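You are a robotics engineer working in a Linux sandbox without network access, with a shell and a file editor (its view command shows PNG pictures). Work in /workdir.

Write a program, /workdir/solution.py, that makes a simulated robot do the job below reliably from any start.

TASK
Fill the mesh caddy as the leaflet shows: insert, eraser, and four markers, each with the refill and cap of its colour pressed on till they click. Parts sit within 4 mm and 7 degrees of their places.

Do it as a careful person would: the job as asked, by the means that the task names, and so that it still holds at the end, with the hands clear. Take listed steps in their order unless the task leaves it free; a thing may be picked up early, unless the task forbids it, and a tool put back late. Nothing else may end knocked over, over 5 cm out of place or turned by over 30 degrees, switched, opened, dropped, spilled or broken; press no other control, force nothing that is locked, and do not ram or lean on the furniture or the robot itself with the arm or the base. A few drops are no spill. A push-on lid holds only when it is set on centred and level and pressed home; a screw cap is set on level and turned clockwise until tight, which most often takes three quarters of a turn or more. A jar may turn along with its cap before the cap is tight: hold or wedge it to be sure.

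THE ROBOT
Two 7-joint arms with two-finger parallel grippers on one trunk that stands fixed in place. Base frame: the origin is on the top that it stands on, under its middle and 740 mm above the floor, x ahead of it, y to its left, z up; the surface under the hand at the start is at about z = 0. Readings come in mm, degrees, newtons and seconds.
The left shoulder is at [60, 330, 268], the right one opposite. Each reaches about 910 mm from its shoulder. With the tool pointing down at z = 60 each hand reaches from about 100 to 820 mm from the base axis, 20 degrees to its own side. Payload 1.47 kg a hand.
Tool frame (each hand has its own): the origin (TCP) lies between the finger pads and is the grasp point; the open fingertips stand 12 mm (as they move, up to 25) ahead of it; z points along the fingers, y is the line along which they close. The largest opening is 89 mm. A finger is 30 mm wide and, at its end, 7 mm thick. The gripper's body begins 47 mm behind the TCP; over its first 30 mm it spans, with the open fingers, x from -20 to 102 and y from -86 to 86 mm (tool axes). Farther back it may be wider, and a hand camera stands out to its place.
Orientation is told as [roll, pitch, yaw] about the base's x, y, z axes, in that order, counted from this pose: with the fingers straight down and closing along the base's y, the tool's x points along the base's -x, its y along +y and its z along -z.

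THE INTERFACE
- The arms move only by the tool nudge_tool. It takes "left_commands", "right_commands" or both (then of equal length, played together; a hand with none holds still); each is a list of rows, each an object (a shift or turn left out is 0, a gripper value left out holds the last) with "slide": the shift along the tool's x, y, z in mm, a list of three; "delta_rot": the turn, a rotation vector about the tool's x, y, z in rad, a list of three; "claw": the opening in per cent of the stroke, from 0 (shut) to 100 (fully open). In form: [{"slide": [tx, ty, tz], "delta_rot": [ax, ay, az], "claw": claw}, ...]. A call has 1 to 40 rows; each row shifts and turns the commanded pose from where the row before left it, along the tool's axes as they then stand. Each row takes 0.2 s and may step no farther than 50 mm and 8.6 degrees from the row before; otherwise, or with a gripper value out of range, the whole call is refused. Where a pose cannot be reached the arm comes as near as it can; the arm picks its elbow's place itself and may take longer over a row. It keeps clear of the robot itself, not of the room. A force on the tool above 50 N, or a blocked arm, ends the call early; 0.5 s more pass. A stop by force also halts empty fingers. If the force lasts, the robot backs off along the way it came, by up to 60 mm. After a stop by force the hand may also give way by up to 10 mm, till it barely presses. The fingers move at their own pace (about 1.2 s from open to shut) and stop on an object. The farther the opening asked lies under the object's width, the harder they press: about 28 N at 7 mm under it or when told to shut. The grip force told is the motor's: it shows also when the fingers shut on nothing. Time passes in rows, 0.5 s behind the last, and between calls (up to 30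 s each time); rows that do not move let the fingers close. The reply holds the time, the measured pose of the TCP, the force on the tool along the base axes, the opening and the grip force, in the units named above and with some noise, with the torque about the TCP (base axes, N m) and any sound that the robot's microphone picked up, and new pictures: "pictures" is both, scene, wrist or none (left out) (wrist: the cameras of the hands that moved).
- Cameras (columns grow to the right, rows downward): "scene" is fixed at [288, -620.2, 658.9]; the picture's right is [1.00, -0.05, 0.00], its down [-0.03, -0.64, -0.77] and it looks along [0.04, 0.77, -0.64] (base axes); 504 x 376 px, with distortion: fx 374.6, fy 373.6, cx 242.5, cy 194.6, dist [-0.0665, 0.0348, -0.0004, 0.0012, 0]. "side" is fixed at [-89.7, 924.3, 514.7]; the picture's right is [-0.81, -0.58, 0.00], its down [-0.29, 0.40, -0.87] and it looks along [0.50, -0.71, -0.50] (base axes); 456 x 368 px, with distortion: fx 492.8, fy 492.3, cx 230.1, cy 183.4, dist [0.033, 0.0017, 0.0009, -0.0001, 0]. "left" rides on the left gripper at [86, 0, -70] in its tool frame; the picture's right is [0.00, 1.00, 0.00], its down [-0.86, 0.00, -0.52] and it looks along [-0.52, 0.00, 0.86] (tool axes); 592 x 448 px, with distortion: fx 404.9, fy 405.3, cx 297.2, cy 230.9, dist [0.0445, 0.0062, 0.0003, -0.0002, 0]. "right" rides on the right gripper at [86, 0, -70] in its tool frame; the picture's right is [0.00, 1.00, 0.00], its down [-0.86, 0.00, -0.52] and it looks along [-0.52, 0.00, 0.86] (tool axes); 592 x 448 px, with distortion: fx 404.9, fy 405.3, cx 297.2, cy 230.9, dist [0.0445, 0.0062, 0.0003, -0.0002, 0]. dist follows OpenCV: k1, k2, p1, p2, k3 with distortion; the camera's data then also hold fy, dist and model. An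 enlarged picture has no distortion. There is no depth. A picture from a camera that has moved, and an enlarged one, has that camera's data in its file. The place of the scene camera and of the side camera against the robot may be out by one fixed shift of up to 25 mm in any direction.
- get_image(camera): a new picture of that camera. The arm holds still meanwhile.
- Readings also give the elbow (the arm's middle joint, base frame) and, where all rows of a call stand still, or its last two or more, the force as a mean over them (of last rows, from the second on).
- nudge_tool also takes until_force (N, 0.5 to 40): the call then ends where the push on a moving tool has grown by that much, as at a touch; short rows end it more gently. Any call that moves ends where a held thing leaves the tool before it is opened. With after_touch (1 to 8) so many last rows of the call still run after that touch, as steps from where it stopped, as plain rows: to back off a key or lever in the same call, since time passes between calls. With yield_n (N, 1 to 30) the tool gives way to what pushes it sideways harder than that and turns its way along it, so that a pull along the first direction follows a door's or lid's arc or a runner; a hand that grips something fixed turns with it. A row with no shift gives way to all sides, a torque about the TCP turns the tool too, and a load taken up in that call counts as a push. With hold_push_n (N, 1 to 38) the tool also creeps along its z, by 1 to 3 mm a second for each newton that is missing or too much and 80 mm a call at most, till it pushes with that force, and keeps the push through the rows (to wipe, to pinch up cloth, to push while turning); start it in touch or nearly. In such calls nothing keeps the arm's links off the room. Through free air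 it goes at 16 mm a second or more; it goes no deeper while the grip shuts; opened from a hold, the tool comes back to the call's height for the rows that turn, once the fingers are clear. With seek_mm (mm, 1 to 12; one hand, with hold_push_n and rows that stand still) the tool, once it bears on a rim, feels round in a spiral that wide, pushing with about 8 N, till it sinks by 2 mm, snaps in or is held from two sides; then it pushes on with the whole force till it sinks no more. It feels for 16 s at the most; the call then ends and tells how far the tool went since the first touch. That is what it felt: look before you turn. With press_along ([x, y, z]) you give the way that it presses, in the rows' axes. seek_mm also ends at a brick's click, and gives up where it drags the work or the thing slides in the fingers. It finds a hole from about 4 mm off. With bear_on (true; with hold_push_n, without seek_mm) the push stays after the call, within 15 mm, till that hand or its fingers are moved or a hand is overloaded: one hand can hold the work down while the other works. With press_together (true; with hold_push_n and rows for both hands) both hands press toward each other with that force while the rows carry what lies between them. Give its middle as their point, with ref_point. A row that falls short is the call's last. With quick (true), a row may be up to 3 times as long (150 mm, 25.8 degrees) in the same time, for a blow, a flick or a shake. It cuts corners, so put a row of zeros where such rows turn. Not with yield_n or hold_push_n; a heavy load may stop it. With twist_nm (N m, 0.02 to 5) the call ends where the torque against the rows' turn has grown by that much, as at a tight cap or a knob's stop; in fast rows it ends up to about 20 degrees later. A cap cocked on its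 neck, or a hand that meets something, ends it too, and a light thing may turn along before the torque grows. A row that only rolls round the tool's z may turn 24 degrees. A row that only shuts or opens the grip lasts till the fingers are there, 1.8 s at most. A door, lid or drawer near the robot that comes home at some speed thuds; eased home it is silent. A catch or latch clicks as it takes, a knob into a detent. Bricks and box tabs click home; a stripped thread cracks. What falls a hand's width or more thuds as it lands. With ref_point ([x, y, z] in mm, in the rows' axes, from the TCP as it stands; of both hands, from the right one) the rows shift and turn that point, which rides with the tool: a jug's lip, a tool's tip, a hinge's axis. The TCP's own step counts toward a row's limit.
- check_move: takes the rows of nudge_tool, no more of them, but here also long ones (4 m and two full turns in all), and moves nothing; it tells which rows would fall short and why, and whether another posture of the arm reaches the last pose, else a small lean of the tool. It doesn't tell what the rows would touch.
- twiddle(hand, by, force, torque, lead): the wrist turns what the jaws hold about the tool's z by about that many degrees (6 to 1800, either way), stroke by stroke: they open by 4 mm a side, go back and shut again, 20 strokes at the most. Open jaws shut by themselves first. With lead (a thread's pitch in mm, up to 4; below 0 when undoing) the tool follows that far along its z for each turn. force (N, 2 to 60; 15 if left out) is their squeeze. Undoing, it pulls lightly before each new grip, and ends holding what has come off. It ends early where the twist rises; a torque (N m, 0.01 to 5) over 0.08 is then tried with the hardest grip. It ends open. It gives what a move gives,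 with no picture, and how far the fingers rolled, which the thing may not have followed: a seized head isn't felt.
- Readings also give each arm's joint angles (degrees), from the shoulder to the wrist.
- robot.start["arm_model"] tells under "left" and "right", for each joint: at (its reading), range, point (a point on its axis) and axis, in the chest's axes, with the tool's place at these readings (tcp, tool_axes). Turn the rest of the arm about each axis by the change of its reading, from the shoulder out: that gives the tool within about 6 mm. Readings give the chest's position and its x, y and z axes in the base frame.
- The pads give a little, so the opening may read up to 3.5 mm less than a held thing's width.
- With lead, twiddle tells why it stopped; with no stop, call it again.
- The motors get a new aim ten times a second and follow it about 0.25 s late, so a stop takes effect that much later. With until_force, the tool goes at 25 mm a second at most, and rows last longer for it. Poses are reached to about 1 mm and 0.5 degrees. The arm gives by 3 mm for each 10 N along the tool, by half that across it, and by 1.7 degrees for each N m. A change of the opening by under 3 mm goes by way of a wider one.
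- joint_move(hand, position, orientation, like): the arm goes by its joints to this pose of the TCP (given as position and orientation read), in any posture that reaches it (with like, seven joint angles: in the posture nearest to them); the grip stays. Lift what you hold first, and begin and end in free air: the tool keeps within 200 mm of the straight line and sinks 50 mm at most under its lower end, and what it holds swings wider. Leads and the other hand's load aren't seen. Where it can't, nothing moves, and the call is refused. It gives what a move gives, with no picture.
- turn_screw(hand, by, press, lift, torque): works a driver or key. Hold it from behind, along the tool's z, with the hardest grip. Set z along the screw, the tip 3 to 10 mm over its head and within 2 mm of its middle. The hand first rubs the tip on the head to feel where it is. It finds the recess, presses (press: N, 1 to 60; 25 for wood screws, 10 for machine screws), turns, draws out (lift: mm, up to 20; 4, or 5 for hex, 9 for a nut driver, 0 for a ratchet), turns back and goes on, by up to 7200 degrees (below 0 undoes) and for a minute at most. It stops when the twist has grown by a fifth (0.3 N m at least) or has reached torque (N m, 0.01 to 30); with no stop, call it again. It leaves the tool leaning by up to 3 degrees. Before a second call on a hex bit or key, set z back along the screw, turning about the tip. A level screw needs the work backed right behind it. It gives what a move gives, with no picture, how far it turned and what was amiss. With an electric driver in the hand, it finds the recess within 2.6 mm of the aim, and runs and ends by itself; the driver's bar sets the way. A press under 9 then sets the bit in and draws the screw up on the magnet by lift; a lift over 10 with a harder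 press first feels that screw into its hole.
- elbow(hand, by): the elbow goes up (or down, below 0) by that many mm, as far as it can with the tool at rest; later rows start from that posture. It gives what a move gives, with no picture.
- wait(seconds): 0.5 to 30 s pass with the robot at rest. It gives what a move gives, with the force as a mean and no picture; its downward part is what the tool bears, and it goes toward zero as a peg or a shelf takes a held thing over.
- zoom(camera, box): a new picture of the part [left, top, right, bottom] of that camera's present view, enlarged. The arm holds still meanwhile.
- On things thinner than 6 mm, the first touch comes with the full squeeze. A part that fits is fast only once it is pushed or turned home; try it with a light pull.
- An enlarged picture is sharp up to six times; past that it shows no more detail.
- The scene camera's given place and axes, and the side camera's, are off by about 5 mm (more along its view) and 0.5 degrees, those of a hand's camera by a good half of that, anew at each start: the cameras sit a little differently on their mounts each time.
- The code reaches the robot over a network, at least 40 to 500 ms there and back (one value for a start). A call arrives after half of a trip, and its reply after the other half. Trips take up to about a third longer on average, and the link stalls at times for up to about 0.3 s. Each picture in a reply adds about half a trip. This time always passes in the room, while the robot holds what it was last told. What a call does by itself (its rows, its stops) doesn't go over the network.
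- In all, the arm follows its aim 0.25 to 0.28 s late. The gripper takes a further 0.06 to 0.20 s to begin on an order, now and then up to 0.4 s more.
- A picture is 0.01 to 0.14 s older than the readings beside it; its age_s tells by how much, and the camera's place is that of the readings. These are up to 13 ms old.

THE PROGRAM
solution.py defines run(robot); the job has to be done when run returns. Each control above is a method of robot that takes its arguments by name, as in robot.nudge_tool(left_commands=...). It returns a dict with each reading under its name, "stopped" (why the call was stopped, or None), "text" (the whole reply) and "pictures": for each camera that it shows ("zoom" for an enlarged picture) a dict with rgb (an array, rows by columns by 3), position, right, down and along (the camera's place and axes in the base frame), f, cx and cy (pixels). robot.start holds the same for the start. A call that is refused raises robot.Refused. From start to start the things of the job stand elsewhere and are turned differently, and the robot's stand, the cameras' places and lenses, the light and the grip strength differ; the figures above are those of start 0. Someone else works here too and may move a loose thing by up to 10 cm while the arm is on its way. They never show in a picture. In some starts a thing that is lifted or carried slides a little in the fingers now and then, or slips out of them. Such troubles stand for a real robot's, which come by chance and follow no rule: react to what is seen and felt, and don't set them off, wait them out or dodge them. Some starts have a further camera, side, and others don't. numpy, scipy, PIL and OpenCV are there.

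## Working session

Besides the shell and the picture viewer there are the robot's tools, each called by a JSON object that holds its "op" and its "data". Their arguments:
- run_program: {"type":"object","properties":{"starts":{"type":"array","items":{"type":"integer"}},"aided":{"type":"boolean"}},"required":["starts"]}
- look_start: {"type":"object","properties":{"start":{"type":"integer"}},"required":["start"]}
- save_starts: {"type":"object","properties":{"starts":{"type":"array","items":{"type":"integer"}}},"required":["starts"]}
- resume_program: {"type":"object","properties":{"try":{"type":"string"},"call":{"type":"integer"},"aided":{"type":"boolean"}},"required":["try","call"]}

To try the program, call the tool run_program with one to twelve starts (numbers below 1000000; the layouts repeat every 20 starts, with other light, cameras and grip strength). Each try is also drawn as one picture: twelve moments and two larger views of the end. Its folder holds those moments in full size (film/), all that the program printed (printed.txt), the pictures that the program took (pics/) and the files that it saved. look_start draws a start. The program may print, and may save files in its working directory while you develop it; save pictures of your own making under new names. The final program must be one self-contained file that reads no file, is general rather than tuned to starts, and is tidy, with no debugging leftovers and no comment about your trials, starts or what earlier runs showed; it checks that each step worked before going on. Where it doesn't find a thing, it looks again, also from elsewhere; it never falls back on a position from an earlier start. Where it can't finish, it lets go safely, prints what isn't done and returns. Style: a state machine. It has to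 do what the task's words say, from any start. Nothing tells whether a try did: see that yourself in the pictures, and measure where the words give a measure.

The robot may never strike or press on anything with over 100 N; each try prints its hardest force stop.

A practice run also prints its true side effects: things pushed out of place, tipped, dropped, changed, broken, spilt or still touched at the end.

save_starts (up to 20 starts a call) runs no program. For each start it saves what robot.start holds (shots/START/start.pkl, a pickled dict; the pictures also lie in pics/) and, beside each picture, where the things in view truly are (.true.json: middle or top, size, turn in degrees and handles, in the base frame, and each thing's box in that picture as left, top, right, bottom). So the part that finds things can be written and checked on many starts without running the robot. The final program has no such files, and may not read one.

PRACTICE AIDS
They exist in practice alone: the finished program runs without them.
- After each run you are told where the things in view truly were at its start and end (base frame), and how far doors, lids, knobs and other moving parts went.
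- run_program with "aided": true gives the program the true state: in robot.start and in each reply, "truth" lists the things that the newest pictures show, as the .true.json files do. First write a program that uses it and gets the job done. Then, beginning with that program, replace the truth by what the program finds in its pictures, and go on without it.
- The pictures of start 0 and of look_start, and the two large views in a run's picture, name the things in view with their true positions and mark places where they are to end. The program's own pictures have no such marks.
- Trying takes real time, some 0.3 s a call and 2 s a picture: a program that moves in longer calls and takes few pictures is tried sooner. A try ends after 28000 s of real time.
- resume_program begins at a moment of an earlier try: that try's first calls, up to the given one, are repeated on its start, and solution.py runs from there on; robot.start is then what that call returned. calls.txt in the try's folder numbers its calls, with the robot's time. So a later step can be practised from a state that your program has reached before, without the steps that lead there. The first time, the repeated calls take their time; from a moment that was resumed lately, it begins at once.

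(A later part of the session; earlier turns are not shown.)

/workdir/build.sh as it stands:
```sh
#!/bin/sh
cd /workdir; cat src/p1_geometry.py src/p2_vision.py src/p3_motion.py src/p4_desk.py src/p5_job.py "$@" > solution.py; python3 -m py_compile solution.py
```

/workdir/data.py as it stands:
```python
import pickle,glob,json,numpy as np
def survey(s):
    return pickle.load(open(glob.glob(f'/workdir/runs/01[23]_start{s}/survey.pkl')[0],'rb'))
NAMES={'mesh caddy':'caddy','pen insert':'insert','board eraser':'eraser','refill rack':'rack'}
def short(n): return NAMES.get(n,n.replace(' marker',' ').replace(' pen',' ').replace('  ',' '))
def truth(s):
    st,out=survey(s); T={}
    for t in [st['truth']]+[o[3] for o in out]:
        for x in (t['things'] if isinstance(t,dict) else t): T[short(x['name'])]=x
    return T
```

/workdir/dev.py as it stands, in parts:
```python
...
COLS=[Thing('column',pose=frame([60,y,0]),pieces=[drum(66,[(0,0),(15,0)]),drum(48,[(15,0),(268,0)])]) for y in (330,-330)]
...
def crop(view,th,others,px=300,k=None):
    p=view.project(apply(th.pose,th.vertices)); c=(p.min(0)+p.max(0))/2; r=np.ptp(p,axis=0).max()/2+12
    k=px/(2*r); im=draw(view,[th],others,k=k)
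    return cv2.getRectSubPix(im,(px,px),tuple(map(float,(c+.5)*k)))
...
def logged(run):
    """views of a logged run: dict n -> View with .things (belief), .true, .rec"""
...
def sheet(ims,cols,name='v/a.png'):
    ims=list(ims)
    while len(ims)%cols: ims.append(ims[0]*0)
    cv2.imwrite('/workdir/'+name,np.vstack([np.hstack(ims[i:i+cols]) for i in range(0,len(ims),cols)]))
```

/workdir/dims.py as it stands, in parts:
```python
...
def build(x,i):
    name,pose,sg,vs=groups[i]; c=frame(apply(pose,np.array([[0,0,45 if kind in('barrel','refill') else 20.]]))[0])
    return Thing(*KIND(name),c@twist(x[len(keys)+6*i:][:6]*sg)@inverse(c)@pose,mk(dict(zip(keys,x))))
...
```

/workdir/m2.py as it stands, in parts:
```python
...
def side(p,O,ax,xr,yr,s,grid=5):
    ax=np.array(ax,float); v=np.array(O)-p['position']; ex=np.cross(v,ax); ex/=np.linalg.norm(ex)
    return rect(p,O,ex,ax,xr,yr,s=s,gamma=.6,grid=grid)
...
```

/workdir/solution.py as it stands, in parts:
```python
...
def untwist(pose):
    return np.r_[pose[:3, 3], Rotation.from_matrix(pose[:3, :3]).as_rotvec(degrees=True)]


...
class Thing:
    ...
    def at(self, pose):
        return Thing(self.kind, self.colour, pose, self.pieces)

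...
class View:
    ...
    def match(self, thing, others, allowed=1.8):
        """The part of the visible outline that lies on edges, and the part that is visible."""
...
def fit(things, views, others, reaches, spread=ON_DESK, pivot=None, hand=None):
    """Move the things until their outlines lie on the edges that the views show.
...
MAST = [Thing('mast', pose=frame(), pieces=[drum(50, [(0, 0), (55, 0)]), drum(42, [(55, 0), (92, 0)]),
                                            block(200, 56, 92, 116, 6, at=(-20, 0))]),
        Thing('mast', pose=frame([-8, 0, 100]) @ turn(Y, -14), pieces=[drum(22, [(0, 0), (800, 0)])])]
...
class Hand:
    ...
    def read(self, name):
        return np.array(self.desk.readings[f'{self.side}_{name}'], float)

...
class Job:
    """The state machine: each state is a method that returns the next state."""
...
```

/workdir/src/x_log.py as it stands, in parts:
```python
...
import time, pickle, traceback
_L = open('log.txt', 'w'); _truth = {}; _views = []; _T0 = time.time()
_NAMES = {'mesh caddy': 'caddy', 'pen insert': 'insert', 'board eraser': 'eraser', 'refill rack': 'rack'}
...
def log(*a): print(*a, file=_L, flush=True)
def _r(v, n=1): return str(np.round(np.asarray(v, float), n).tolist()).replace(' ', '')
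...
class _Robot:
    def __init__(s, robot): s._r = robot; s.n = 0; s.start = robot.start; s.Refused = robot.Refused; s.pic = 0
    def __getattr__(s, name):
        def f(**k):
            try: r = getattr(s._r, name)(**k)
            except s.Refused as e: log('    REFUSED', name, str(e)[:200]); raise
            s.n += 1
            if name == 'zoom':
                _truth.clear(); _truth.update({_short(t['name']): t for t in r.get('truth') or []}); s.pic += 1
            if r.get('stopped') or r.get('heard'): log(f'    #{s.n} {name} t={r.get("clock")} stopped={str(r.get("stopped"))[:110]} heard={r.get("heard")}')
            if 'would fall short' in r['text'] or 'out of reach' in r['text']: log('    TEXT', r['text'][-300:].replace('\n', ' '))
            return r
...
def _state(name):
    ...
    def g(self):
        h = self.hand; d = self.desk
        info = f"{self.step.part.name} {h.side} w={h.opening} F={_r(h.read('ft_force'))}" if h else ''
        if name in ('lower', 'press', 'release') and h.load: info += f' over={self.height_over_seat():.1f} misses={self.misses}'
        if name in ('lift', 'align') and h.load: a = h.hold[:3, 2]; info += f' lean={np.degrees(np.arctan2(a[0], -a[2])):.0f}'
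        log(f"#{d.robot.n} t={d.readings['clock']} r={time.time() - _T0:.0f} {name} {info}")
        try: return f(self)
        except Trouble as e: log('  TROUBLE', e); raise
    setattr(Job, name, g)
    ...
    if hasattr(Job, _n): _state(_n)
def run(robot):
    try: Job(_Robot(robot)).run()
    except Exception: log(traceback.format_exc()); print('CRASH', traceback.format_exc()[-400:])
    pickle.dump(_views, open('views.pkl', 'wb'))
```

```bash
cd /workdir; for s in 0 2; do echo == $s; tail -42 runs/018_start$s/log.txt | cut -c1-220; done
```

```text
== 0
#244 t=432.7 r=447 recover blue barrel left w=20.6 F=[-0.2,0.1,0.0]
#244 t=432.7 r=447 put_back blue barrel left w=20.6 F=[-0.2,0.1,0.0]
    settle [0.0,0.1,-0.2]
#253 t=461.1 r=470 choose blue barrel left w=30.4 F=[0.4,0.1,-0.1]
#253 t=461.1 r=471 approach blue barrel left w=30.4 F=[0.4,0.1,-0.1]
    v47 refine blue barrel [0.97,1.0] [296.0,233.2,10.3] ERR[1.0,-0.8,0.3] tilt 90.0/90
#260 t=472.0 r=479 grip blue barrel left w=30.4 F=[0.1,0.5,-0.1]
    settle [0.3,-0.1,-0.1]
#267 t=483.2 r=486 lift blue barrel left w=20.4 F=[0.2,0.1,0.3] lean=-60
#269 t=487.2 r=491 carry blue barrel left w=20.4 F=[0.4,0.0,0.2]
    REFUSED joint_move it found no way there; nothing moved
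    REFUSED joint_move it found no way there; nothing moved
    REFUSED joint_move it found no way there; nothing moved
    REFUSED joint_move it found no way there; nothing moved
    REFUSED joint_move it found no way there; nothing moved
    REFUSED joint_move it found no way there; nothing moved
    REFUSED joint_move it found no way there; nothing moved
    REFUSED joint_move it found no way there; nothing moved
  TROUBLE the left arm finds no way to the work
#270 t=489.5 r=498 recover blue barrel left w=20.4 F=[-0.7,0.3,0.3]
#270 t=489.5 r=498 carry blue barrel left w=20.4 F=[-0.7,0.3,0.3]
    REFUSED joint_move it found no way there; nothing moved
    REFUSED joint_move it found no way there; nothing moved
    REFUSED joint_move it found no way there; nothing moved
    REFUSED joint_move it found no way there; nothing moved
    REFUSED joint_move it found no way there; nothing moved
    REFUSED joint_move it found no way there; nothing moved
    REFUSED joint_move it found no way there; nothing moved
    REFUSED joint_move it found no way there; nothing moved
  TROUBLE the left arm finds no way to the work
#270 t=489.5 r=502 recover blue barrel left w=20.4 F=[-0.7,0.3,0.3]
#270 t=489.5 r=502 carry blue barrel left w=20.4 F=[-0.7,0.3,0.3]
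    REFUSED joint_move it found no way there; nothing moved
    REFUSED joint_move it found no way there; nothing moved
    REFUSED joint_move it found no way there; nothing moved
    REFUSED joint_move it found no way there; nothing moved
    REFUSED joint_move it found no way there; nothing moved
    REFUSED joint_move it found no way there; nothing moved
    REFUSED joint_move it found no way there; nothing moved
    REFUSED joint_move it found no way there; nothing moved
  TROUBLE the left arm finds no way to the work
#270 t=489.5 r=507 give_up blue barrel left w=20.4 F=[-0.7,0.3,0.3]
== 2
    REFUSED joint_move it found no way there; nothing moved
    REFUSED joint_move it found no way there; nothing moved
    REFUSED joint_move it found no way there; nothing moved
    REFUSED joint_move it found no way there; nothing moved
  TROUBLE the left arm finds no way to the work
#505 t=748.1 r=801 recover blue cap left w=32.6 F=[-0.1,1.2,-1.1]
#505 t=748.1 r=801 choose blue cap left w=32.6 F=[-0.1,1.2,-1.1]
#505 t=748.1 r=803 approach blue cap left w=32.6 F=[-0.1,1.2,-1.1]
    REFUSED joint_move it found no way there; nothing moved
    REFUSED joint_move it found no way there; nothing moved
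    TEXT left hand would fall short: row 1, 2, 3, 4, 5, 6, 7, 8, 9 (row 1: the arm would meet the other arm; short by 16.0 mm and 0.0 degrees; another posture of the arm reaches the last pose)
    REFUSED joint_move it found no way there; nothing moved
    REFUSED joint_move it found no way there; nothing moved
    REFUSED joint_move it found no way there; nothing moved
    REFUSED joint_move it found no way there; nothing moved
    REFUSED joint_move it found no way there; nothing moved
  TROUBLE the left arm finds no way to the work
#507 t=751.1 r=806 recover blue cap left w=32.6 F=[-0.3,0.0,0.3]
#507 t=751.1 r=806 choose blue cap left w=32.6 F=[-0.3,0.0,0.3]
#507 t=751.1 r=807 approach blue cap left w=32.6 F=[-0.3,0.0,0.3]
    REFUSED joint_move it found no way there; nothing moved
    REFUSED joint_move it found no way there; nothing moved
    TEXT left hand would fall short: row 1, 2, 3, 4, 5, 6, 7, 8, 9 (row 1: the arm would meet the other arm; short by 16.0 mm and 0.0 degrees; another posture of the arm reaches the last pose)
    REFUSED joint_move it found no way there; nothing moved
    REFUSED joint_move it found no way there; nothing moved
    REFUSED joint_move it found no way there; nothing moved
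    REFUSED joint_move it found no way there; nothing moved
    REFUSED joint_move it found no way there; nothing moved
  TROUBLE the left arm finds no way to the work
#509 t=754.2 r=810 recover blue cap left w=32.6 F=[-0.3,-0.5,0.3]
#509 t=754.2 r=810 choose blue cap left w=32.6 F=[-0.3,-0.5,0.3]
#509 t=754.2 r=812 approach blue cap left w=32.6 F=[-0.3,-0.5,0.3]
    REFUSED joint_move it found no way there; nothing moved
    REFUSED joint_move it found no way there; nothing moved
    TEXT left hand would fall short: row 1, 2, 3, 4, 5, 6, 7, 8, 9 (row 1: the arm would meet the other arm; short by 16.0 mm and 0.0 degrees; another posture of the arm reaches the last pose)
    REFUSED joint_move it found no way there; nothing moved
    REFUSED joint_move it found no way there; nothing moved
    REFUSED joint_move it found no way there; nothing moved
    REFUSED joint_move it found no way there; nothing moved
    REFUSED joint_move it found no way there; nothing moved
  TROUBLE the left arm finds no way to the work
#511 t=757.2 r=815 give_up blue cap left w=32.6 F=[-0.6,-0.7,0.0]
```

```bash
cd /workdir && for s in 4 5; do echo == $s; grep -n -B6 -A3 -E "TROUBLE|REFUSED" runs/018_start$s/log.txt | cut -c1-220 | head -70; done
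```

```text
== 4
1-#2 t=1.9 r=1 survey 
2-    search 6 unknown []
3-#22 t=30.9 r=42 choose 
4-#22 t=30.9 r=42 calibrate insert right w=88.7 F=[-0.4,-0.1,-0.1]
5:  TROUBLE the views of the right camera do not agree
6-#54 t=80.5 r=84 recover insert right w=88.7 F=[0.5,0.0,-0.2]
7-#55 t=82.1 r=86 survey insert right w=56.1 F=[0.7,0.1,-0.9]
8-    search 6 unknown []
9-#75 t=111.0 r=110 choose insert right w=88.6 F=[0.3,0.9,-1.0]
10-#75 t=111.0 r=111 calibrate insert right w=88.6 F=[0.3,0.9,-1.0]
11:  TROUBLE the views of the right camera do not agree
12-#108 t=155.8 r=145 recover insert right w=88.6 F=[0.3,0.1,-0.5]
13-#109 t=157.4 r=146 survey insert right w=56.1 F=[0.0,0.3,-0.3]
14-    search 6 unknown []
15-#129 t=186.3 r=167 choose insert right w=88.6 F=[-0.1,0.5,-0.1]
16-#129 t=186.3 r=168 calibrate insert right w=88.6 F=[-0.1,0.5,-0.1]
17:  TROUBLE the views of the right camera do not agree
18-#162 t=232.8 r=207 recover insert right w=88.6 F=[0.3,0.6,-0.9]
19-#163 t=234.5 r=208 survey insert right w=56.2 F=[0.5,0.0,-0.2]
20-    search 6 unknown []
21-#183 t=263.4 r=233 choose insert right w=88.9 F=[-0.2,0.0,-0.2]
22-#183 t=263.4 r=233 calibrate insert right w=88.9 F=[-0.2,0.0,-0.2]
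23:  TROUBLE the views of the right camera do not agree
24-#216 t=308.4 r=268 recover insert right w=88.9 F=[0.2,0.2,0.6]
25-#217 t=310.1 r=269 survey insert right w=56.1 F=[0.8,-0.3,0.3]
26-    search 6 unknown []
27-#237 t=338.9 r=294 choose insert right w=88.5 F=[0.7,0.6,0.1]
28-#237 t=338.9 r=294 calibrate insert right w=88.5 F=[0.7,0.6,0.1]
29:  TROUBLE the views of the right camera do not agree
30-#270 t=385.0 r=333 recover insert right w=88.5 F=[0.8,0.1,-0.6]
31-#271 t=386.7 r=334 survey insert right w=55.6 F=[-0.3,-0.4,-0.3]
32-    search 6 unknown []
33-#291 t=415.5 r=361 choose insert right w=89.1 F=[0.7,-0.9,-0.9]
34-#291 t=415.5 r=361 calibrate insert right w=89.1 F=[0.7,-0.9,-0.9]
35:  TROUBLE the views of the right camera do not agree
36-#322 t=464.0 r=400 recover insert right w=89.1 F=[-0.1,0.4,0.0]
37-#323 t=465.7 r=401 survey insert right w=56.1 F=[-0.2,0.0,0.0]
38-    search 6 unknown []
39-#343 t=494.4 r=425 choose insert right w=88.9 F=[-0.1,0.6,1.1]
40-#343 t=494.4 r=426 calibrate insert right w=88.9 F=[-0.1,0.6,1.1]
41:  TROUBLE the views of the right camera do not agree
42-#376 t=539.2 r=464 recover insert right w=88.9 F=[-0.7,-0.4,-0.3]
43-#377 t=540.8 r=465 survey insert right w=55.6 F=[-0.3,0.9,-0.2]
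44-    search 6 unknown []
45-#397 t=569.8 r=487 choose insert right w=88.7 F=[-0.7,0.2,0.5]
46-#397 t=569.8 r=488 calibrate insert right w=88.7 F=[-0.7,0.2,0.5]
47:  TROUBLE the views of the right camera do not agree
48-#430 t=614.5 r=520 recover insert right w=88.7 F=[0.4,-0.3,1.0]
49-#431 t=616.2 r=521 survey insert right w=56.0 F=[0.1,-0.3,-0.1]
50-    search 6 unknown []
51-#451 t=645.2 r=545 choose insert right w=88.7 F=[0.1,-0.2,-0.4]
52-#451 t=645.2 r=545 calibrate insert right w=88.7 F=[0.1,-0.2,-0.4]
53:  TROUBLE the views of the right camera do not agree
54-#484 t=690.1 r=582 give_up insert right w=88.7 F=[0.2,-1.1,0.6]
== 5
9-#60 t=108.1 r=101 approach insert left w=88.5 F=[0.2,-0.1,-0.1]
10-    v17 refine insert [0.99,1.0] [235.8,140.9,26.0] ERR[0.8,0.9,-0.0] yaw -0.5 tilt 0
11-#68 t=121.0 r=113 grip insert left w=55.8 F=[-1.0,-0.1,0.4]
12-    settle [-0.1,0.4,-0.6]
13-#71 t=128.0 r=119 lift insert left w=45.8 F=[-0.9,-0.2,0.1] lean=-15
14-    #73 nudge_tool t=132.6 stopped=stopped in row 6 (left hand): the held thing left the tool; the commanded pose is now the measured one heard=None
15:  TROUBLE the left hand was held up
16-#73 t=132.6 r=124 recover insert left w=0.0 F=[0.4,0.7,0.8]
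17-#74 t=134.6 r=125 survey insert left w=56.3 F=[-0.3,0.3,-0.5]
18-    search 6 unknown []
--
23-    v28 refine insert [1.0,1.0] [258.3,138.4,26.0] ERR[0.3,0.4,-0.0] yaw 0.4 tilt 0
24-#112 t=201.8 r=178 grip insert left w=56.2 F=[-0.4,0.0,-0.6]
25-    settle [0.2,0.0,0.6]
26-#115 t=208.8 r=183 lift insert left w=45.9 F=[0.6,-0.6,1.7] lean=-0
27-#117 t=213.0 r=189 carry insert left w=45.9 F=[-1.0,-0.7,0.0]
28-    v29 hold 5.97 change [0.0,5.7,-0.2] before ERR[0.3,0.2,5.6] yaw -0.4 tilt 0 after ERR[0.6,0.2,-0.1] yaw -0.4 tilt 0
29:  TROUBLE the insert has slid in the fingers
30-#121 t=217.2 r=196 recover insert left w=45.9 F=[-0.6,0.2,-1.0]
31-#121 t=217.2 r=196 put_back insert left w=45.9 F=[-0.6,0.2,-1.0]
32-    settle [-0.3,0.4,0.7]
--
212-    #519 nudge_tool t=931.7 stopped=None heard=snap
213-#520 t=932.7 r=969 release green refill right w=15.7 F=[0.5,0.7,-0.1] over=-0.1 misses=0
214-#522 t=936.9 r=973 inspect green refill right w=26.6 F=[0.1,-0.6,0.4]
215-    v92 refine green refill [0.89,0.38] [479.9,63.1,80.2] ERR[-0.1,-0.9,0.2] tilt 0.3/0
216-#526 t=941.9 r=977 choose green refill right w=26.6 F=[-0.1,-0.3,-0.3]
217-#526 t=941.9 r=978 approach black cap left w=30.3 F=[0.2,-0.7,-0.2]
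218:    REFUSED joint_move it found no way there; nothing moved
219:    REFUSED joint_move it found no way there; nothing moved
220:    REFUSED joint_move it found no way there; nothing moved
221:    REFUSED joint_move it found no way there; nothing moved
222:    REFUSED joint_move it found no way there; nothing moved
223:    REFUSED joint_move it found no way there; nothing moved
224:    REFUSED joint_move it found no way there; nothing moved
225:    REFUSED joint_move it found no way there; nothing moved
226:  TROUBLE the left arm finds no way to the work
227-#529 t=950.8 r=985 recover black cap left w=30.3 F=[0.5,-0.9,1.2]
228-#530 t=956.0 r=987 choose black cap left w=32.6 F=[0.4,0.8,-0.3]
229-#530 t=956.0 r=988 approach black cap left w=32.6 F=[0.4,0.8,-0.3]
230:    REFUSED joint_move it found no way there; nothing moved
231:    REFUSED joint_move it found no way there; nothing moved
232:    REFUSED joint_move it found no way there; nothing moved
233:    REFUSED joint_move it found no way there; nothing moved
234:    REFUSED joint_move it found no way there; nothing moved
235:    REFUSED joint_move it found no way there; nothing moved
236:    REFUSED joint_move it found no way there; nothing moved
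237:    REFUSED joint_move it found no way there; nothing moved
238:  TROUBLE the left arm finds no way to the work
239-#530 t=956.0 r=991 recover black cap left w=32.6 F=[0.4,0.8,-0.3]
240-#530 t=956.0 r=991 choose black cap left w=32.6 F=[0.4,0.8,-0.3]
241-#530 t=956.0 r=993 approach black cap left w=32.6 F=[0.4,0.8,-0.3]
242:    REFUSED joint_move it found no way there; nothing moved
243:    REFUSED joint_move it found no way there; nothing moved
244:    REFUSED joint_move it found no way there; nothing moved
245:    REFUSED joint_move it found no way there; nothing moved
246:    REFUSED joint_move it found no way there; nothing moved
247:    REFUSED joint_move it found no way there; nothing moved
248:    REFUSED joint_move it found no way there; nothing moved
249:    REFUSED joint_move it found no way there; nothing moved
250:  TROUBLE the left arm finds no way to the work
251-#530 t=956.0 r=996 recover black cap left w=32.6 F=[0.4,0.8,-0.3]
252-#530 t=956.0 r=996 choose black cap left w=32.6 F=[0.4,0.8,-0.3]
253-#530 t=956.0 r=997 approach black cap left w=32.6 F=[0.4,0.8,-0.3]
254:    REFUSED joint_move it found no way there; nothing moved
255:    REFUSED joint_move it found no way there; nothing moved
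256:    REFUSED joint_move it found no way there; nothing moved
257:    REFUSED joint_move it found no way there; nothing moved
258:    REFUSED joint_move it found no way there; nothing moved
259:    REFUSED joint_move it found no way there; nothing moved
```

```bash
cd /workdir && head -c 600 runs/018_start0/calls.txt; echo; sed -n 205,275p runs/018_start0/calls.txt | cut -c1-260; grep -n -B12 -A8 "green barrel is not" runs/018_start0/log.txt | cut -c1-200
```

```text
1 0.9 s nudge_tool
2 3.4 s joint_move
3 6.9 s joint_move
4 8.2 s wait
5 8.5 s zoom
6 11.6 s joint_move
7 12.9 s wait
8 13.2 s zoom
9 14.8 s joint_move
10 16.1 s wait
11 16.4 s zoom
12 19.6 s joint_move
13 22.1 s joint_move
14 23.4 s wait
15 23.7 s zoom
16 26.8 s joint_move
17 28.1 s wait
18 28.4 s zoom
19 30.1 s joint_move
20 31.4 s wait
21 31.7 s zoom
22 43.3 s joint_move
23 44.5 s wait
24 44.9 s zoom
25 48.3 s joint_move
26 48.6 s check_move
27 49.8 s nudge_tool
28 51.1 s wait
29 51.4 s zoom
30 52.9 s nudge_tool
31 55.4 s joint_move
32 55.6 s check_move
33 57.0 s nudge_tool
34 58.4 s wait
35
205 354.8 s zoom
206 357.4 s nudge_tool
207 358.6 s nudge_tool
208 359.8 s nudge_tool
209 361.6 s nudge_tool
210 363.2 s nudge_tool
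211 365.2 s nudge_tool
212 367.2 s nudge_tool
213 369.4 s joint_move
214 379.4 s joint_move
215 379.6 s check_move
216 384.6 s nudge_tool
217 385.8 s nudge_tool
218 387.1 s nudge_tool
219 388.2 s nudge_tool
220 389.5 s nudge_tool
221 390.9 s nudge_tool
222 396.3 s nudge_tool
223 397.5 s nudge_tool
224 399.5 s nudge_tool
225 401.5 s nudge_tool
226 404.0 s joint_move
227 404.3 s check_move
228 405.6 s wait
229 405.9 s zoom
230 411.2 s nudge_tool
231 412.5 s wait
232 412.8 s zoom
233 415.4 s nudge_tool
234 416.8 s nudge_tool
235 418.0 s nudge_tool
236 419.2 s nudge_tool
237 420.4 s nudge_tool
238 421.6 s nudge_tool
239 422.9 s nudge_tool
240 424.7 s nudge_tool
241 426.3 s nudge_tool
242 428.3 s nudge_tool
243 430.4 s nudge_tool
244 432.7 s joint_move
245 442.5 s joint_move
246 442.8 s check_move
247 447.8 s nudge_tool
248 449.1 s nudge_tool
249 450.3 s nudge_tool
250 455.7 s nudge_tool
251 457.1 s nudge_tool
252 459.1 s nudge_tool
253 461.1 s nudge_tool
254 463.6 s joint_move
255 463.9 s check_move
256 465.2 s wait
257 465.5 s zoom
258 470.8 s nudge_tool
259 472.0 s wait
260 472.3 s zoom
261 474.9 s nudge_tool
262 476.2 s nudge_tool
263 477.4 s nudge_tool
264 478.5 s nudge_tool
265 479.7 s nudge_tool
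266 481.6 s nudge_tool
267 483.2 s nudge_tool
268 485.2 s nudge_tool
269 487.2 s nudge_tool
270 489.5 s joint_move
18-    v20 hold 0.03 change [0.0,0.0,0.0] before ERR[-0.2,0.0,0.6] yaw 0.3 tilt 0 after ERR[-0.2,0.1,0.6] yaw 0.3 tilt 0
19-    settle [0.1,-0.1,-0.7]
20-#90 t=150.3 r=153 lower insert right w=46.0 F=[0.2,-0.7,-1.1] over=46.4 misses=0
21-#92 t=158.3 r=162 release insert right w=46.0 F=[0.0,0.1,0.0] over=4.5 misses=0
22-#94 t=162.5 r=165 inspect insert right w=56.4 F=[0.5,0.0,-0.2]
23-    v21 refine insert [1.0,1.0] [357.3,103.7,30.1] ERR[-0.7,-0.3,0.1] yaw 0.3 tilt 0
24-#97 t=166.2 r=168 choose insert right w=56.4 F=[0.0,0.0,-0.7]
25-#97 t=166.2 r=169 calibrate green barrel left w=88.8 F=[0.1,-0.3,-0.6]
26-    mount left [2.29,2.58,4.27,0.01,0.15,0.14] ERR[0.7,-0.7,-0.0] yaw 0.4 tilt 0
27-#128 t=217.7 r=210 choose green barrel left w=88.8 F=[0.4,0.6,0.1]
28-#128 t=217.7 r=211 approach green barrel left w=88.8 F=[0.4,0.6,0.1]
29-    v29 refine green barrel [0.45,1.0] [265.9,385.0,10.2] ERR[-0.1,7.0,0.2] tilt 90.0/90
30:  TROUBLE the green barrel is not where it was
31-#136 t=232.6 r=223 recover green barrel left w=30.6 F=[0.5,-0.4,-1.1]
32-#137 t=235.5 r=226 survey green barrel left w=30.6 F=[0.3,-0.6,0.7]
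33-    search 6 unknown []
34-#158 t=266.1 r=252 choose green barrel left w=88.7 F=[-0.3,-0.3,0.5]
35-#158 t=266.1 r=253 approach green barrel left w=88.7 F=[-0.3,-0.3,0.5]
36-    v37 refine green barrel [0.98,1.0] [266.8,377.1,10.3] ERR[0.8,-0.9,0.3] tilt 90.0/90
37-#167 t=285.5 r=269 grip green barrel left w=30.6 F=[-0.2,0.2,0.7]
38-    settle [-0.3,-0.4,-0.3]
```

View /workdir/runs/018_start0/film.png

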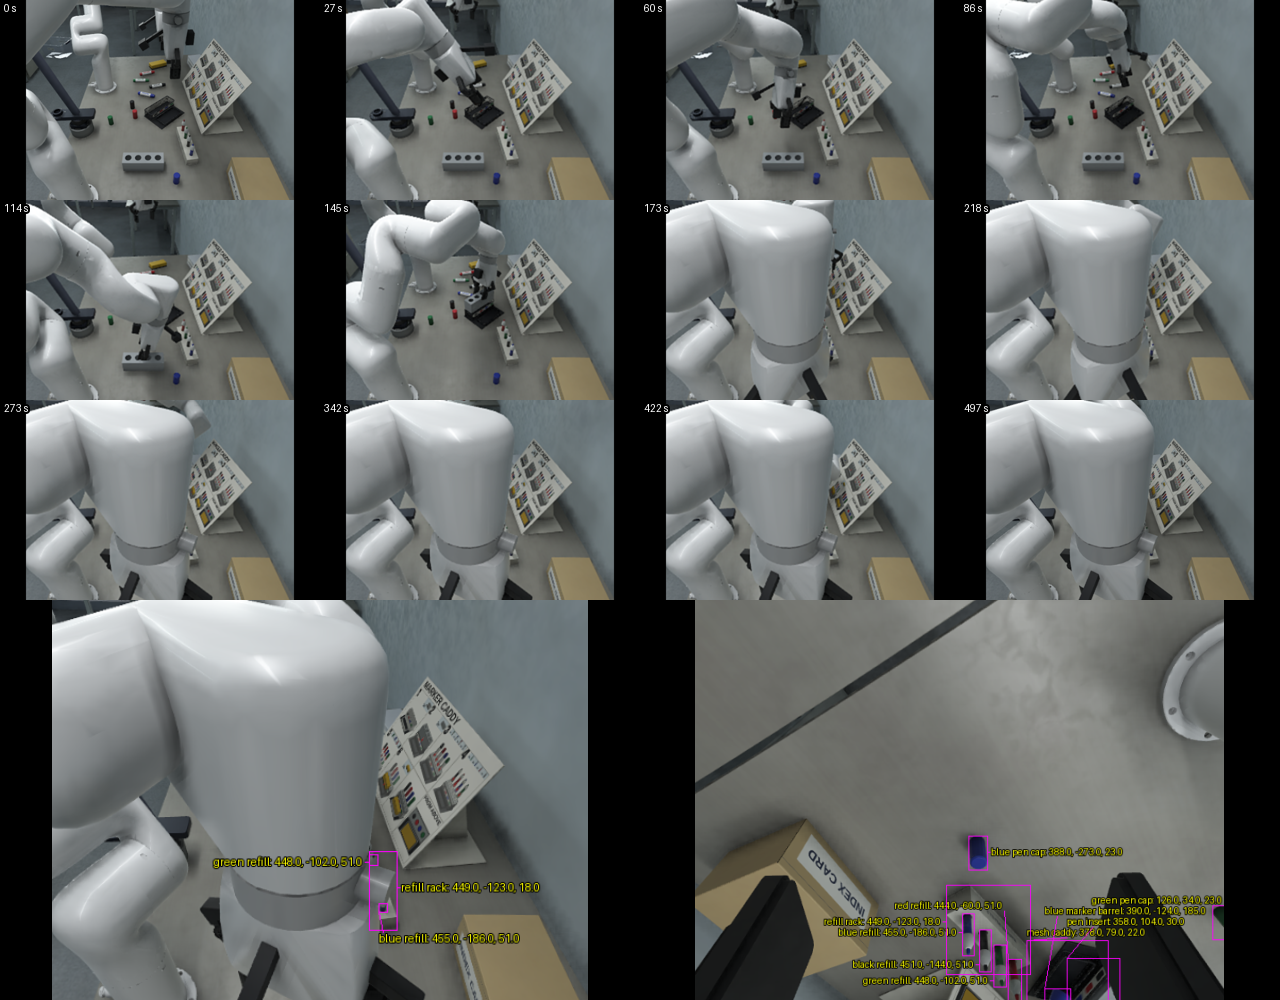

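```bash
cd /workdir && python3 -c "
import cv2,numpy as np,glob
ims=[]
for s in (0,1,2,3,4,5):
    f=glob.glob(f'shots/{s}/pics/*side.png')
    if f: ims.append(cv2.resize(cv2.imread(f[0]),(600,480)))
print(len(ims))
while len(ims)%2: ims.append(ims[0]*0)
cv2.imwrite('v/a.png',np.vstack([np.hstack(ims[i:i+2]) for i in range(0,min(4,len(ims)),2)]))
"; sed -n 1,400p runs/018_start0/log.txt | grep -v REFUSED | sed -n 38,100p | cut -c1-200
```

```text
6
    settle [-0.3,-0.4,-0.3]
#173 t=295.4 r=276 lift green barrel left w=20.3 F=[-0.3,-0.5,-0.3] lean=-40
#175 t=299.9 r=281 carry green barrel left w=20.3 F=[0.5,-0.3,-0.6]
    v38 hold 0.17 change [0.0,-0.0,0.0] before ERR[0.4,-1.1,-0.3] tilt 0.2/1 after ERR[0.5,-1.1,-0.3] tilt 0.1/1
    v38 refine insert [0.0,0.0] [357.6,102.9,30.0] ERR[-0.4,-1.1,-0.0] yaw 1.9 tilt 0
    v39 hold 0.29 change [0.0,-0.0,0.0] before ERR[1.0,-0.9,-0.0] tilt 0.1/1 after ERR[1.2,-0.8,-0.0] tilt 0.1/1
    v39 refine insert [1.0,0.55] [359.3,103.2,30.0] ERR[1.3,-0.8,-0.0] yaw 0.5 tilt 0
#183 t=313.9 r=302 align green barrel left w=20.3 F=[0.2,-0.3,-0.3] lean=-40
    v40 hold 0.22 change [0.0,-0.0,0.0] before ERR[0.8,-0.2,-0.2] tilt 0.2/1 after ERR[0.9,-0.2,-0.2] tilt 0.2/1
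    v40 refine insert [1.0,0.75] [359.1,103.1,30.0] ERR[1.1,-0.9,-0.0] yaw 0.4 tilt 0
    settle [-0.2,-0.2,0.3]
#188 t=319.2 r=310 lower green barrel left w=20.3 F=[0.5,0.2,-0.7] over=57.7 misses=0
#190 t=328.8 r=323 release green barrel left w=20.3 F=[0.5,1.0,-0.4] over=0.8 misses=0
#192 t=332.8 r=326 inspect green barrel left w=30.6 F=[-0.5,0.0,-0.5]
    v41 refine green barrel [0.94,0.62] [400.1,136.8,51.5] ERR[2.1,-1.2,-0.5] tilt 0.8/0
#196 t=337.6 r=330 choose green barrel left w=30.6 F=[0.4,-0.1,-1.2]
#196 t=337.6 r=332 approach blue barrel left w=30.6 F=[0.4,-0.1,-1.2]
    v43 refine blue barrel [0.97,1.0] [294.9,233.3,10.3] ERR[0.9,-0.7,0.3] tilt 90.0/90
#205 t=354.5 r=348 grip blue barrel left w=30.6 F=[0.5,-0.3,0.6]
    settle [0.3,0.1,-0.1]
#210 t=363.2 r=353 lift blue barrel left w=20.1 F=[0.4,0.2,0.0] lean=-60
#212 t=367.2 r=358 carry blue barrel left w=20.1 F=[-0.8,0.1,-0.1]
  TROUBLE the left arm finds no way to the work
#213 t=369.4 r=365 recover blue barrel left w=20.1 F=[-0.2,-0.2,0.0]
#213 t=369.4 r=365 carry blue barrel left w=20.1 F=[-0.2,-0.2,0.0]
  TROUBLE the left arm finds no way to the work
#213 t=369.4 r=369 recover blue barrel left w=20.1 F=[-0.2,-0.2,0.0]
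#213 t=369.4 r=369 carry blue barrel left w=20.1 F=[-0.2,-0.2,0.0]
  TROUBLE the left arm finds no way to the work
#213 t=369.4 r=374 recover blue barrel left w=20.1 F=[-0.2,-0.2,0.0]
#213 t=369.4 r=374 put_back blue barrel left w=20.1 F=[-0.2,-0.2,0.0]
    settle [0.1,0.3,0.7]
#225 t=401.5 r=405 choose blue barrel left w=30.3 F=[0.1,0.1,0.1]
#225 t=401.5 r=407 approach blue barrel left w=30.3 F=[0.1,0.1,0.1]
    v45 refine blue barrel [0.96,1.0] [295.5,233.7,10.3] ERR[0.5,-0.3,0.3] tilt 90.0/90
#232 t=412.5 r=415 grip blue barrel left w=30.3 F=[0.2,0.1,-0.5]
    settle [-0.8,-0.6,-0.0]
#241 t=426.3 r=425 lift blue barrel left w=20.6 F=[0.1,-0.3,0.0] lean=-60
#243 t=430.4 r=430 carry blue barrel left w=20.6 F=[1.0,-0.5,-0.5]
  TROUBLE the left arm finds no way to the work
#244 t=432.7 r=438 recover blue barrel left w=20.6 F=[-0.2,0.1,0.0]
#244 t=432.7 r=438 carry blue barrel left w=20.6 F=[-0.2,0.1,0.0]
  TROUBLE the left arm finds no way to the work
#244 t=432.7 r=442 recover blue barrel left w=20.6 F=[-0.2,0.1,0.0]
#244 t=432.7 r=442 carry blue barrel left w=20.6 F=[-0.2,0.1,0.0]
  TROUBLE the left arm finds no way to the work
#244 t=432.7 r=447 recover blue barrel left w=20.6 F=[-0.2,0.1,0.0]
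#244 t=432.7 r=447 put_back blue barrel left w=20.6 F=[-0.2,0.1,0.0]
    settle [0.0,0.1,-0.2]
#253 t=461.1 r=470 choose blue barrel left w=30.4 F=[0.4,0.1,-0.1]
#253 t=461.1 r=471 approach blue barrel left w=30.4 F=[0.4,0.1,-0.1]
    v47 refine blue barrel [0.97,1.0] [296.0,233.2,10.3] ERR[1.0,-0.8,0.3] tilt 90.0/90
#260 t=472.0 r=479 grip blue barrel left w=30.4 F=[0.1,0.5,-0.1]
    settle [0.3,-0.1,-0.1]
#267 t=483.2 r=486 lift blue barrel left w=20.4 F=[0.2,0.1,0.3] lean=-60
#269 t=487.2 r=491 carry blue barrel left w=20.4 F=[0.4,0.0,0.2]
  TROUBLE the left arm finds no way to the work
#270 t=489.5 r=498 recover blue barrel left w=20.4 F=[-0.7,0.3,0.3]
#270 t=489.5 r=498 carry blue barrel left w=20.4 F=[-0.7,0.3,0.3]
  TROUBLE the left arm finds no way to the work
#270 t=489.5 r=502 recover blue barrel left w=20.4 F=[-0.7,0.3,0.3]
#270 t=489.5 r=502 carry blue barrel left w=20.4 F=[-0.7,0.3,0.3]
  TROUBLE the left arm finds no way to the work
```

View /workdir/v/a.png

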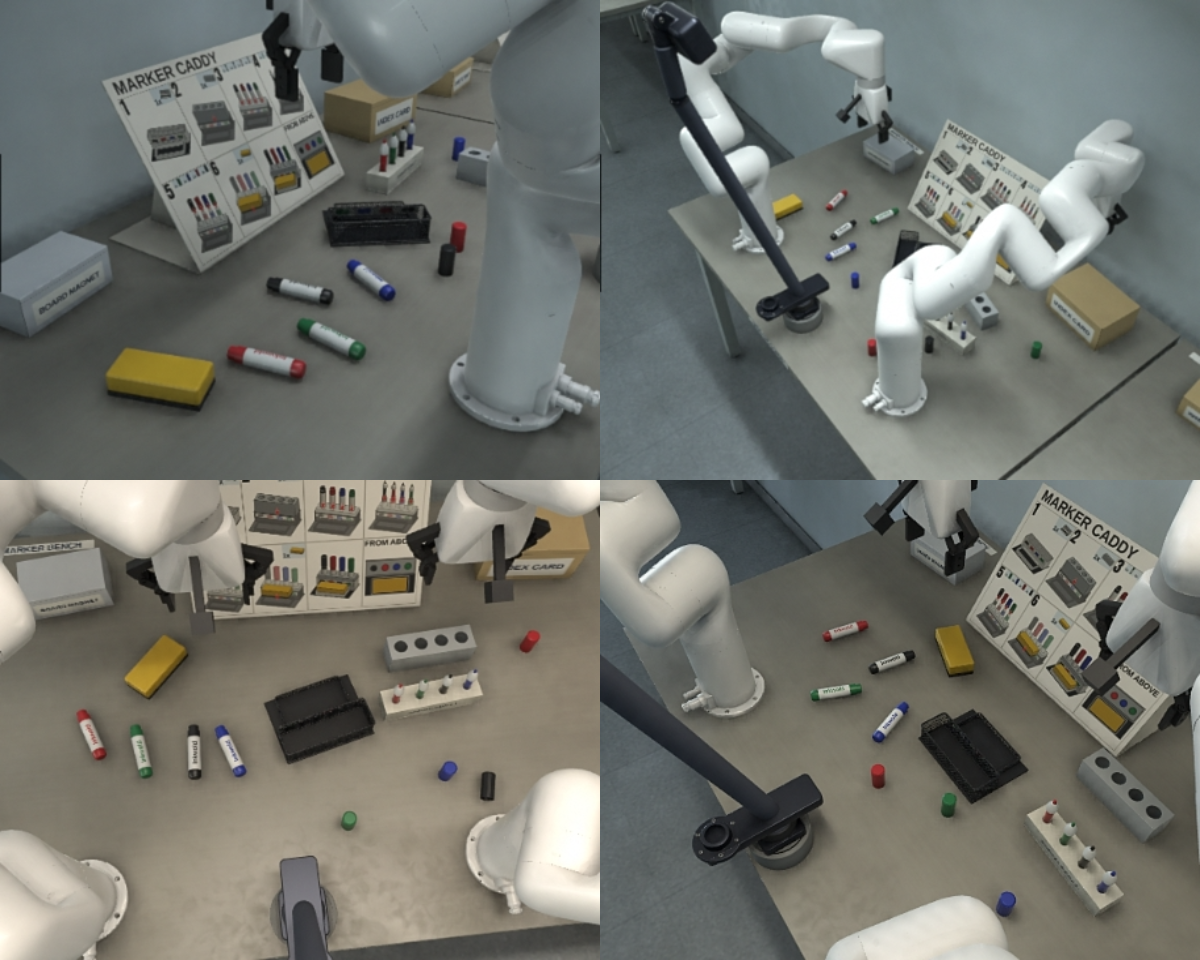

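```bash
cd /workdir && python3 - <<'E'
p='src/x_log.py'; s=open(p).read()
s=s.replace('''            try: r = getattr(s._r, name)(**k)
            except s.Refused as e: log('    REFUSED', name, str(e)[:200]); raise
            s.n += 1
''','''            before = s.last
            try: r = getattr(s._r, name)(**k)
            except s.Refused as e:
                log('    REFUSED', name, str(e)[:60], _r(k.get('position', 0), 0), _r(k.get('like', 0), 0))
                if name == 'joint_move': _moves.append((s.n, k, _plain(before), None))
                raise
            s.n += 1
            if 'left_position' in r: s.last = r
            if name == 'joint_move':
                _moves.append((s.n, k, _plain(before), _plain(r))); q = np.array(r[k['hand'] + '_joint angles']); way = np.abs(q - before[k['hand'] + '_joint angles']).max()
                if np.abs(q - k['like']).max() > 12 or r['clock'] - before['clock'] > 3 + way / 25: log(f"    #{s.n} ODD joint_move {r['clock'] - before['clock']:.1f}s from {_r(before[k['hand'] + '_joint angles'], 0)} like {_r(k['like'], 0)} got {_r(q, 0)}")
''')
s=s.replace("s.Refused = robot.Refused; s.pic = 0","s.Refused = robot.Refused; s.pic = 0; s.last = robot.start")
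s=s.replace("_L = open('log.txt', 'w');","_moves = []; _snaps = []; _RESUME = None\ndef _plain(r): return {k: v for k, v in r.items() if k not in ('pictures', 'text', 'truth', 'arm_model')}\n_L = open('log.txt', 'w');")
s=s.replace('''        try: return f(self)
''','''        _snaps.append(_snapshot(self, name))
        try: return f(self)
''')
s=s[:s.index('def run(robot):\n    try: Job')]
s+='''def run(robot):
    r = _Robot(robot)
    try:
        if _RESUME:
            import base64, zlib
            start, snap = pickle.loads(zlib.decompress(base64.b64decode(_RESUME)))
            r.start = {**robot.start, **snap['readings'], **start, 'pictures': {k: {'rgb': np.zeros(v)} for k, v in start['shapes'].items()}}; r.n = snap['call']; r.last = r.start
            job = Job(r); _restore(job, snap); job.begin = getattr(job, snap['state']); job.run()
        else: Job(r).run()
    except Exception: log(traceback.format_exc()); print('CRASH', traceback.format_exc()[-400:])
    pickle.dump(_views, open('views.pkl', 'wb'))
    start = {k: r.start[k] for k in ('arm_model', 'chest position', 'chest axes')}; start['shapes'] = {k: v['rgb'].shape for k, v in r.start['pictures'].items()}
    pickle.dump((start, _snaps, _moves), open('snaps.pkl', 'wb'))
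'''
open(p,'w').write(s)
open('src/x_snap.py','w').write('''

# ---- dev snapshots (never in the final file)
def _enc(v, d):
    if isinstance(v, Thing): return ('T', d.things.index(v))
    if isinstance(v, Hand): return ('H', d.hands.index(v))
    if isinstance(v, tuple) and hasattr(v, '_fields'): return ('N', type(v).__name__, [_enc(x, d) for x in v])
    if isinstance(v, dict): return ('D', [(_enc(a, d), _enc(b, d)) for a, b in v.items()])
    if isinstance(v, (list, tuple, set)): return ('L', type(v).__name__, [_enc(x, d) for x in v])
    if isinstance(v, np.ndarray): return ('A', v.tolist())
    return ('V', v.item() if isinstance(v, np.generic) else v)
def _dec(v, d):
    k = v[0]
    if k == 'T': return d.things[v[1]]
    if k == 'H': return d.hands[v[1]]
    if k == 'N': return globals()[v[1]](*[_dec(x, d) for x in v[2]])
    if k == 'D': return {_dec(a, d): _dec(b, d) for a, b in v[1]}
    if k == 'L': return {'list': list, 'tuple': tuple, 'set': set}[v[1]](_dec(x, d) for x in v[2])
    return np.array(v[1]) if k == 'A' else v[1]
def _snapshot(job, state):
    d = job.desk; pick = lambda o, skip: {k: _enc(v, d) for k, v in vars(o).items() if k not in skip and not callable(v)}
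    return dict(state=state, call=d.robot.n, readings={k: v for k, v in d.readings.items() if k not in ('pictures', 'text', 'truth', 'arm_model')},
                job=pick(job, ('desk', 'stages')), desk=pick(d, ('robot', 'readings', 'views')), poses=[_enc(t.pose, d) for t in d.things],
                hands=[pick(h, ('desk', 'arm')) for h in d.hands])
def _restore(job, snap):
    d = job.desk
    for o, part in ((job, snap['job']), (d, snap['desk']), *zip(d.hands, snap['hands'])):
        for k, v in part.items(): setattr(o, k, _dec(v, d))
    for t, p in zip(d.things, snap['poses']): t.pose = _dec(p, d)
    d.readings = {**d.readings, **snap['readings']}
''')
open('mkresume.py','w').write('''"""mkresume.py RUN CALL [state]: build solution.py that goes on from that snapshot"""
import sys,pickle,base64,zlib,subprocess
start,snaps,_=pickle.load(open(f'/workdir/runs/{sys.argv[1]}/snaps.pkl','rb'))
snap=[s for s in snaps if s['call']==int(sys.argv[2]) and (len(sys.argv)<4 or s['state']==sys.argv[3])][0]
subprocess.run(['/workdir/build.sh','src/x_snap.py','src/x_log.py',*sys.argv[4:]])
open('/workdir/solution.py','a').write(f"_RESUME = {base64.b64encode(zlib.compress(pickle.dumps((start,snap),2))).decode()!r}\\n")
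print('resumes',snap['state'],'at',snap['call'])
''')
open('dev.py','a').write('''exec(open('/workdir/src/x_snap.py').read())
class FR:
    class Refused(Exception): pass
def snap_job(run,call,state=None):
    start,snaps,_=pickle.load(open(glob.glob(f'/workdir/runs/{run}/snaps.pkl')[0],'rb'))
    snap=[s for s in snaps if s['call']==call and state in (None,s['state'])][0]
    r=FR(); r.start={**start,**snap['readings']}; job=Job(r); _restore(job,snap); return job
''')
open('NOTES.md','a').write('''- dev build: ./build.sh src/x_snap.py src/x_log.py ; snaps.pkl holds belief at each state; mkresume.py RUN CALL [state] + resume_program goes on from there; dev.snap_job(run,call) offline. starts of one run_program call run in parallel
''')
E
cat > /tmp/c4.py <<'E'
exec(open('/workdir/dev.py').read())
V=logged('018_start4'); vs=[V[n] for n in range(7,13)]
h=vs[0].hand
for v in vs: v.hand=h
ins=vs[0].things['insert']; others=[t for t in vs[0].things.values() if t is not ins]+MAST+COLS
print(untwist(ins.pose), untwist(vs[0].true['insert'].pose))
trial=ins.at(ins.pose)
fit([trial],vs,others,[16,10,6,4,3,3,3],hand=h)
print(untwist(h.mount),untwist(trial.pose),[v.match(trial,others,1.2) for v in vs])
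sheet([crop(v,trial,others,400) for v in vs],3)
E
python3 /tmp/c4.py
```

```text
[ 4.68430933e+02 -1.39556452e+02  1.29629640e-12  1.72963087e-05
  1.01771041e-05  8.89281919e+01] [ 4.67000000e+02 -1.36000000e+02  7.10542736e-15  0.00000000e+00
  0.00000000e+00  8.90000000e+01]
[-2.19225077  0.87110913  1.581264    0.03568804 -0.11275842 -0.22273009] [ 4.67652306e+02 -1.36677597e+02 -7.54290641e-04 -3.59398718e-04
  3.59194275e-04  8.90544061e+01] [Match(support=np.float64(0.9983650277155283), share=np.float64(0.9191176470588235)), Match(support=np.float64(0.9154432041261715), share=np.float64(1.0)), Match(support=np.float64(0.7429797869535086), share=np.float64(1.0)), Match(support=np.float64(0.9998466576873526), share=np.float64(1.0)), Match(support=np.float64(0.9673662917554796), share=np.float64(1.0)), Match(support=np.float64(0.8623654542936964), share=np.float64(1.0))]
```

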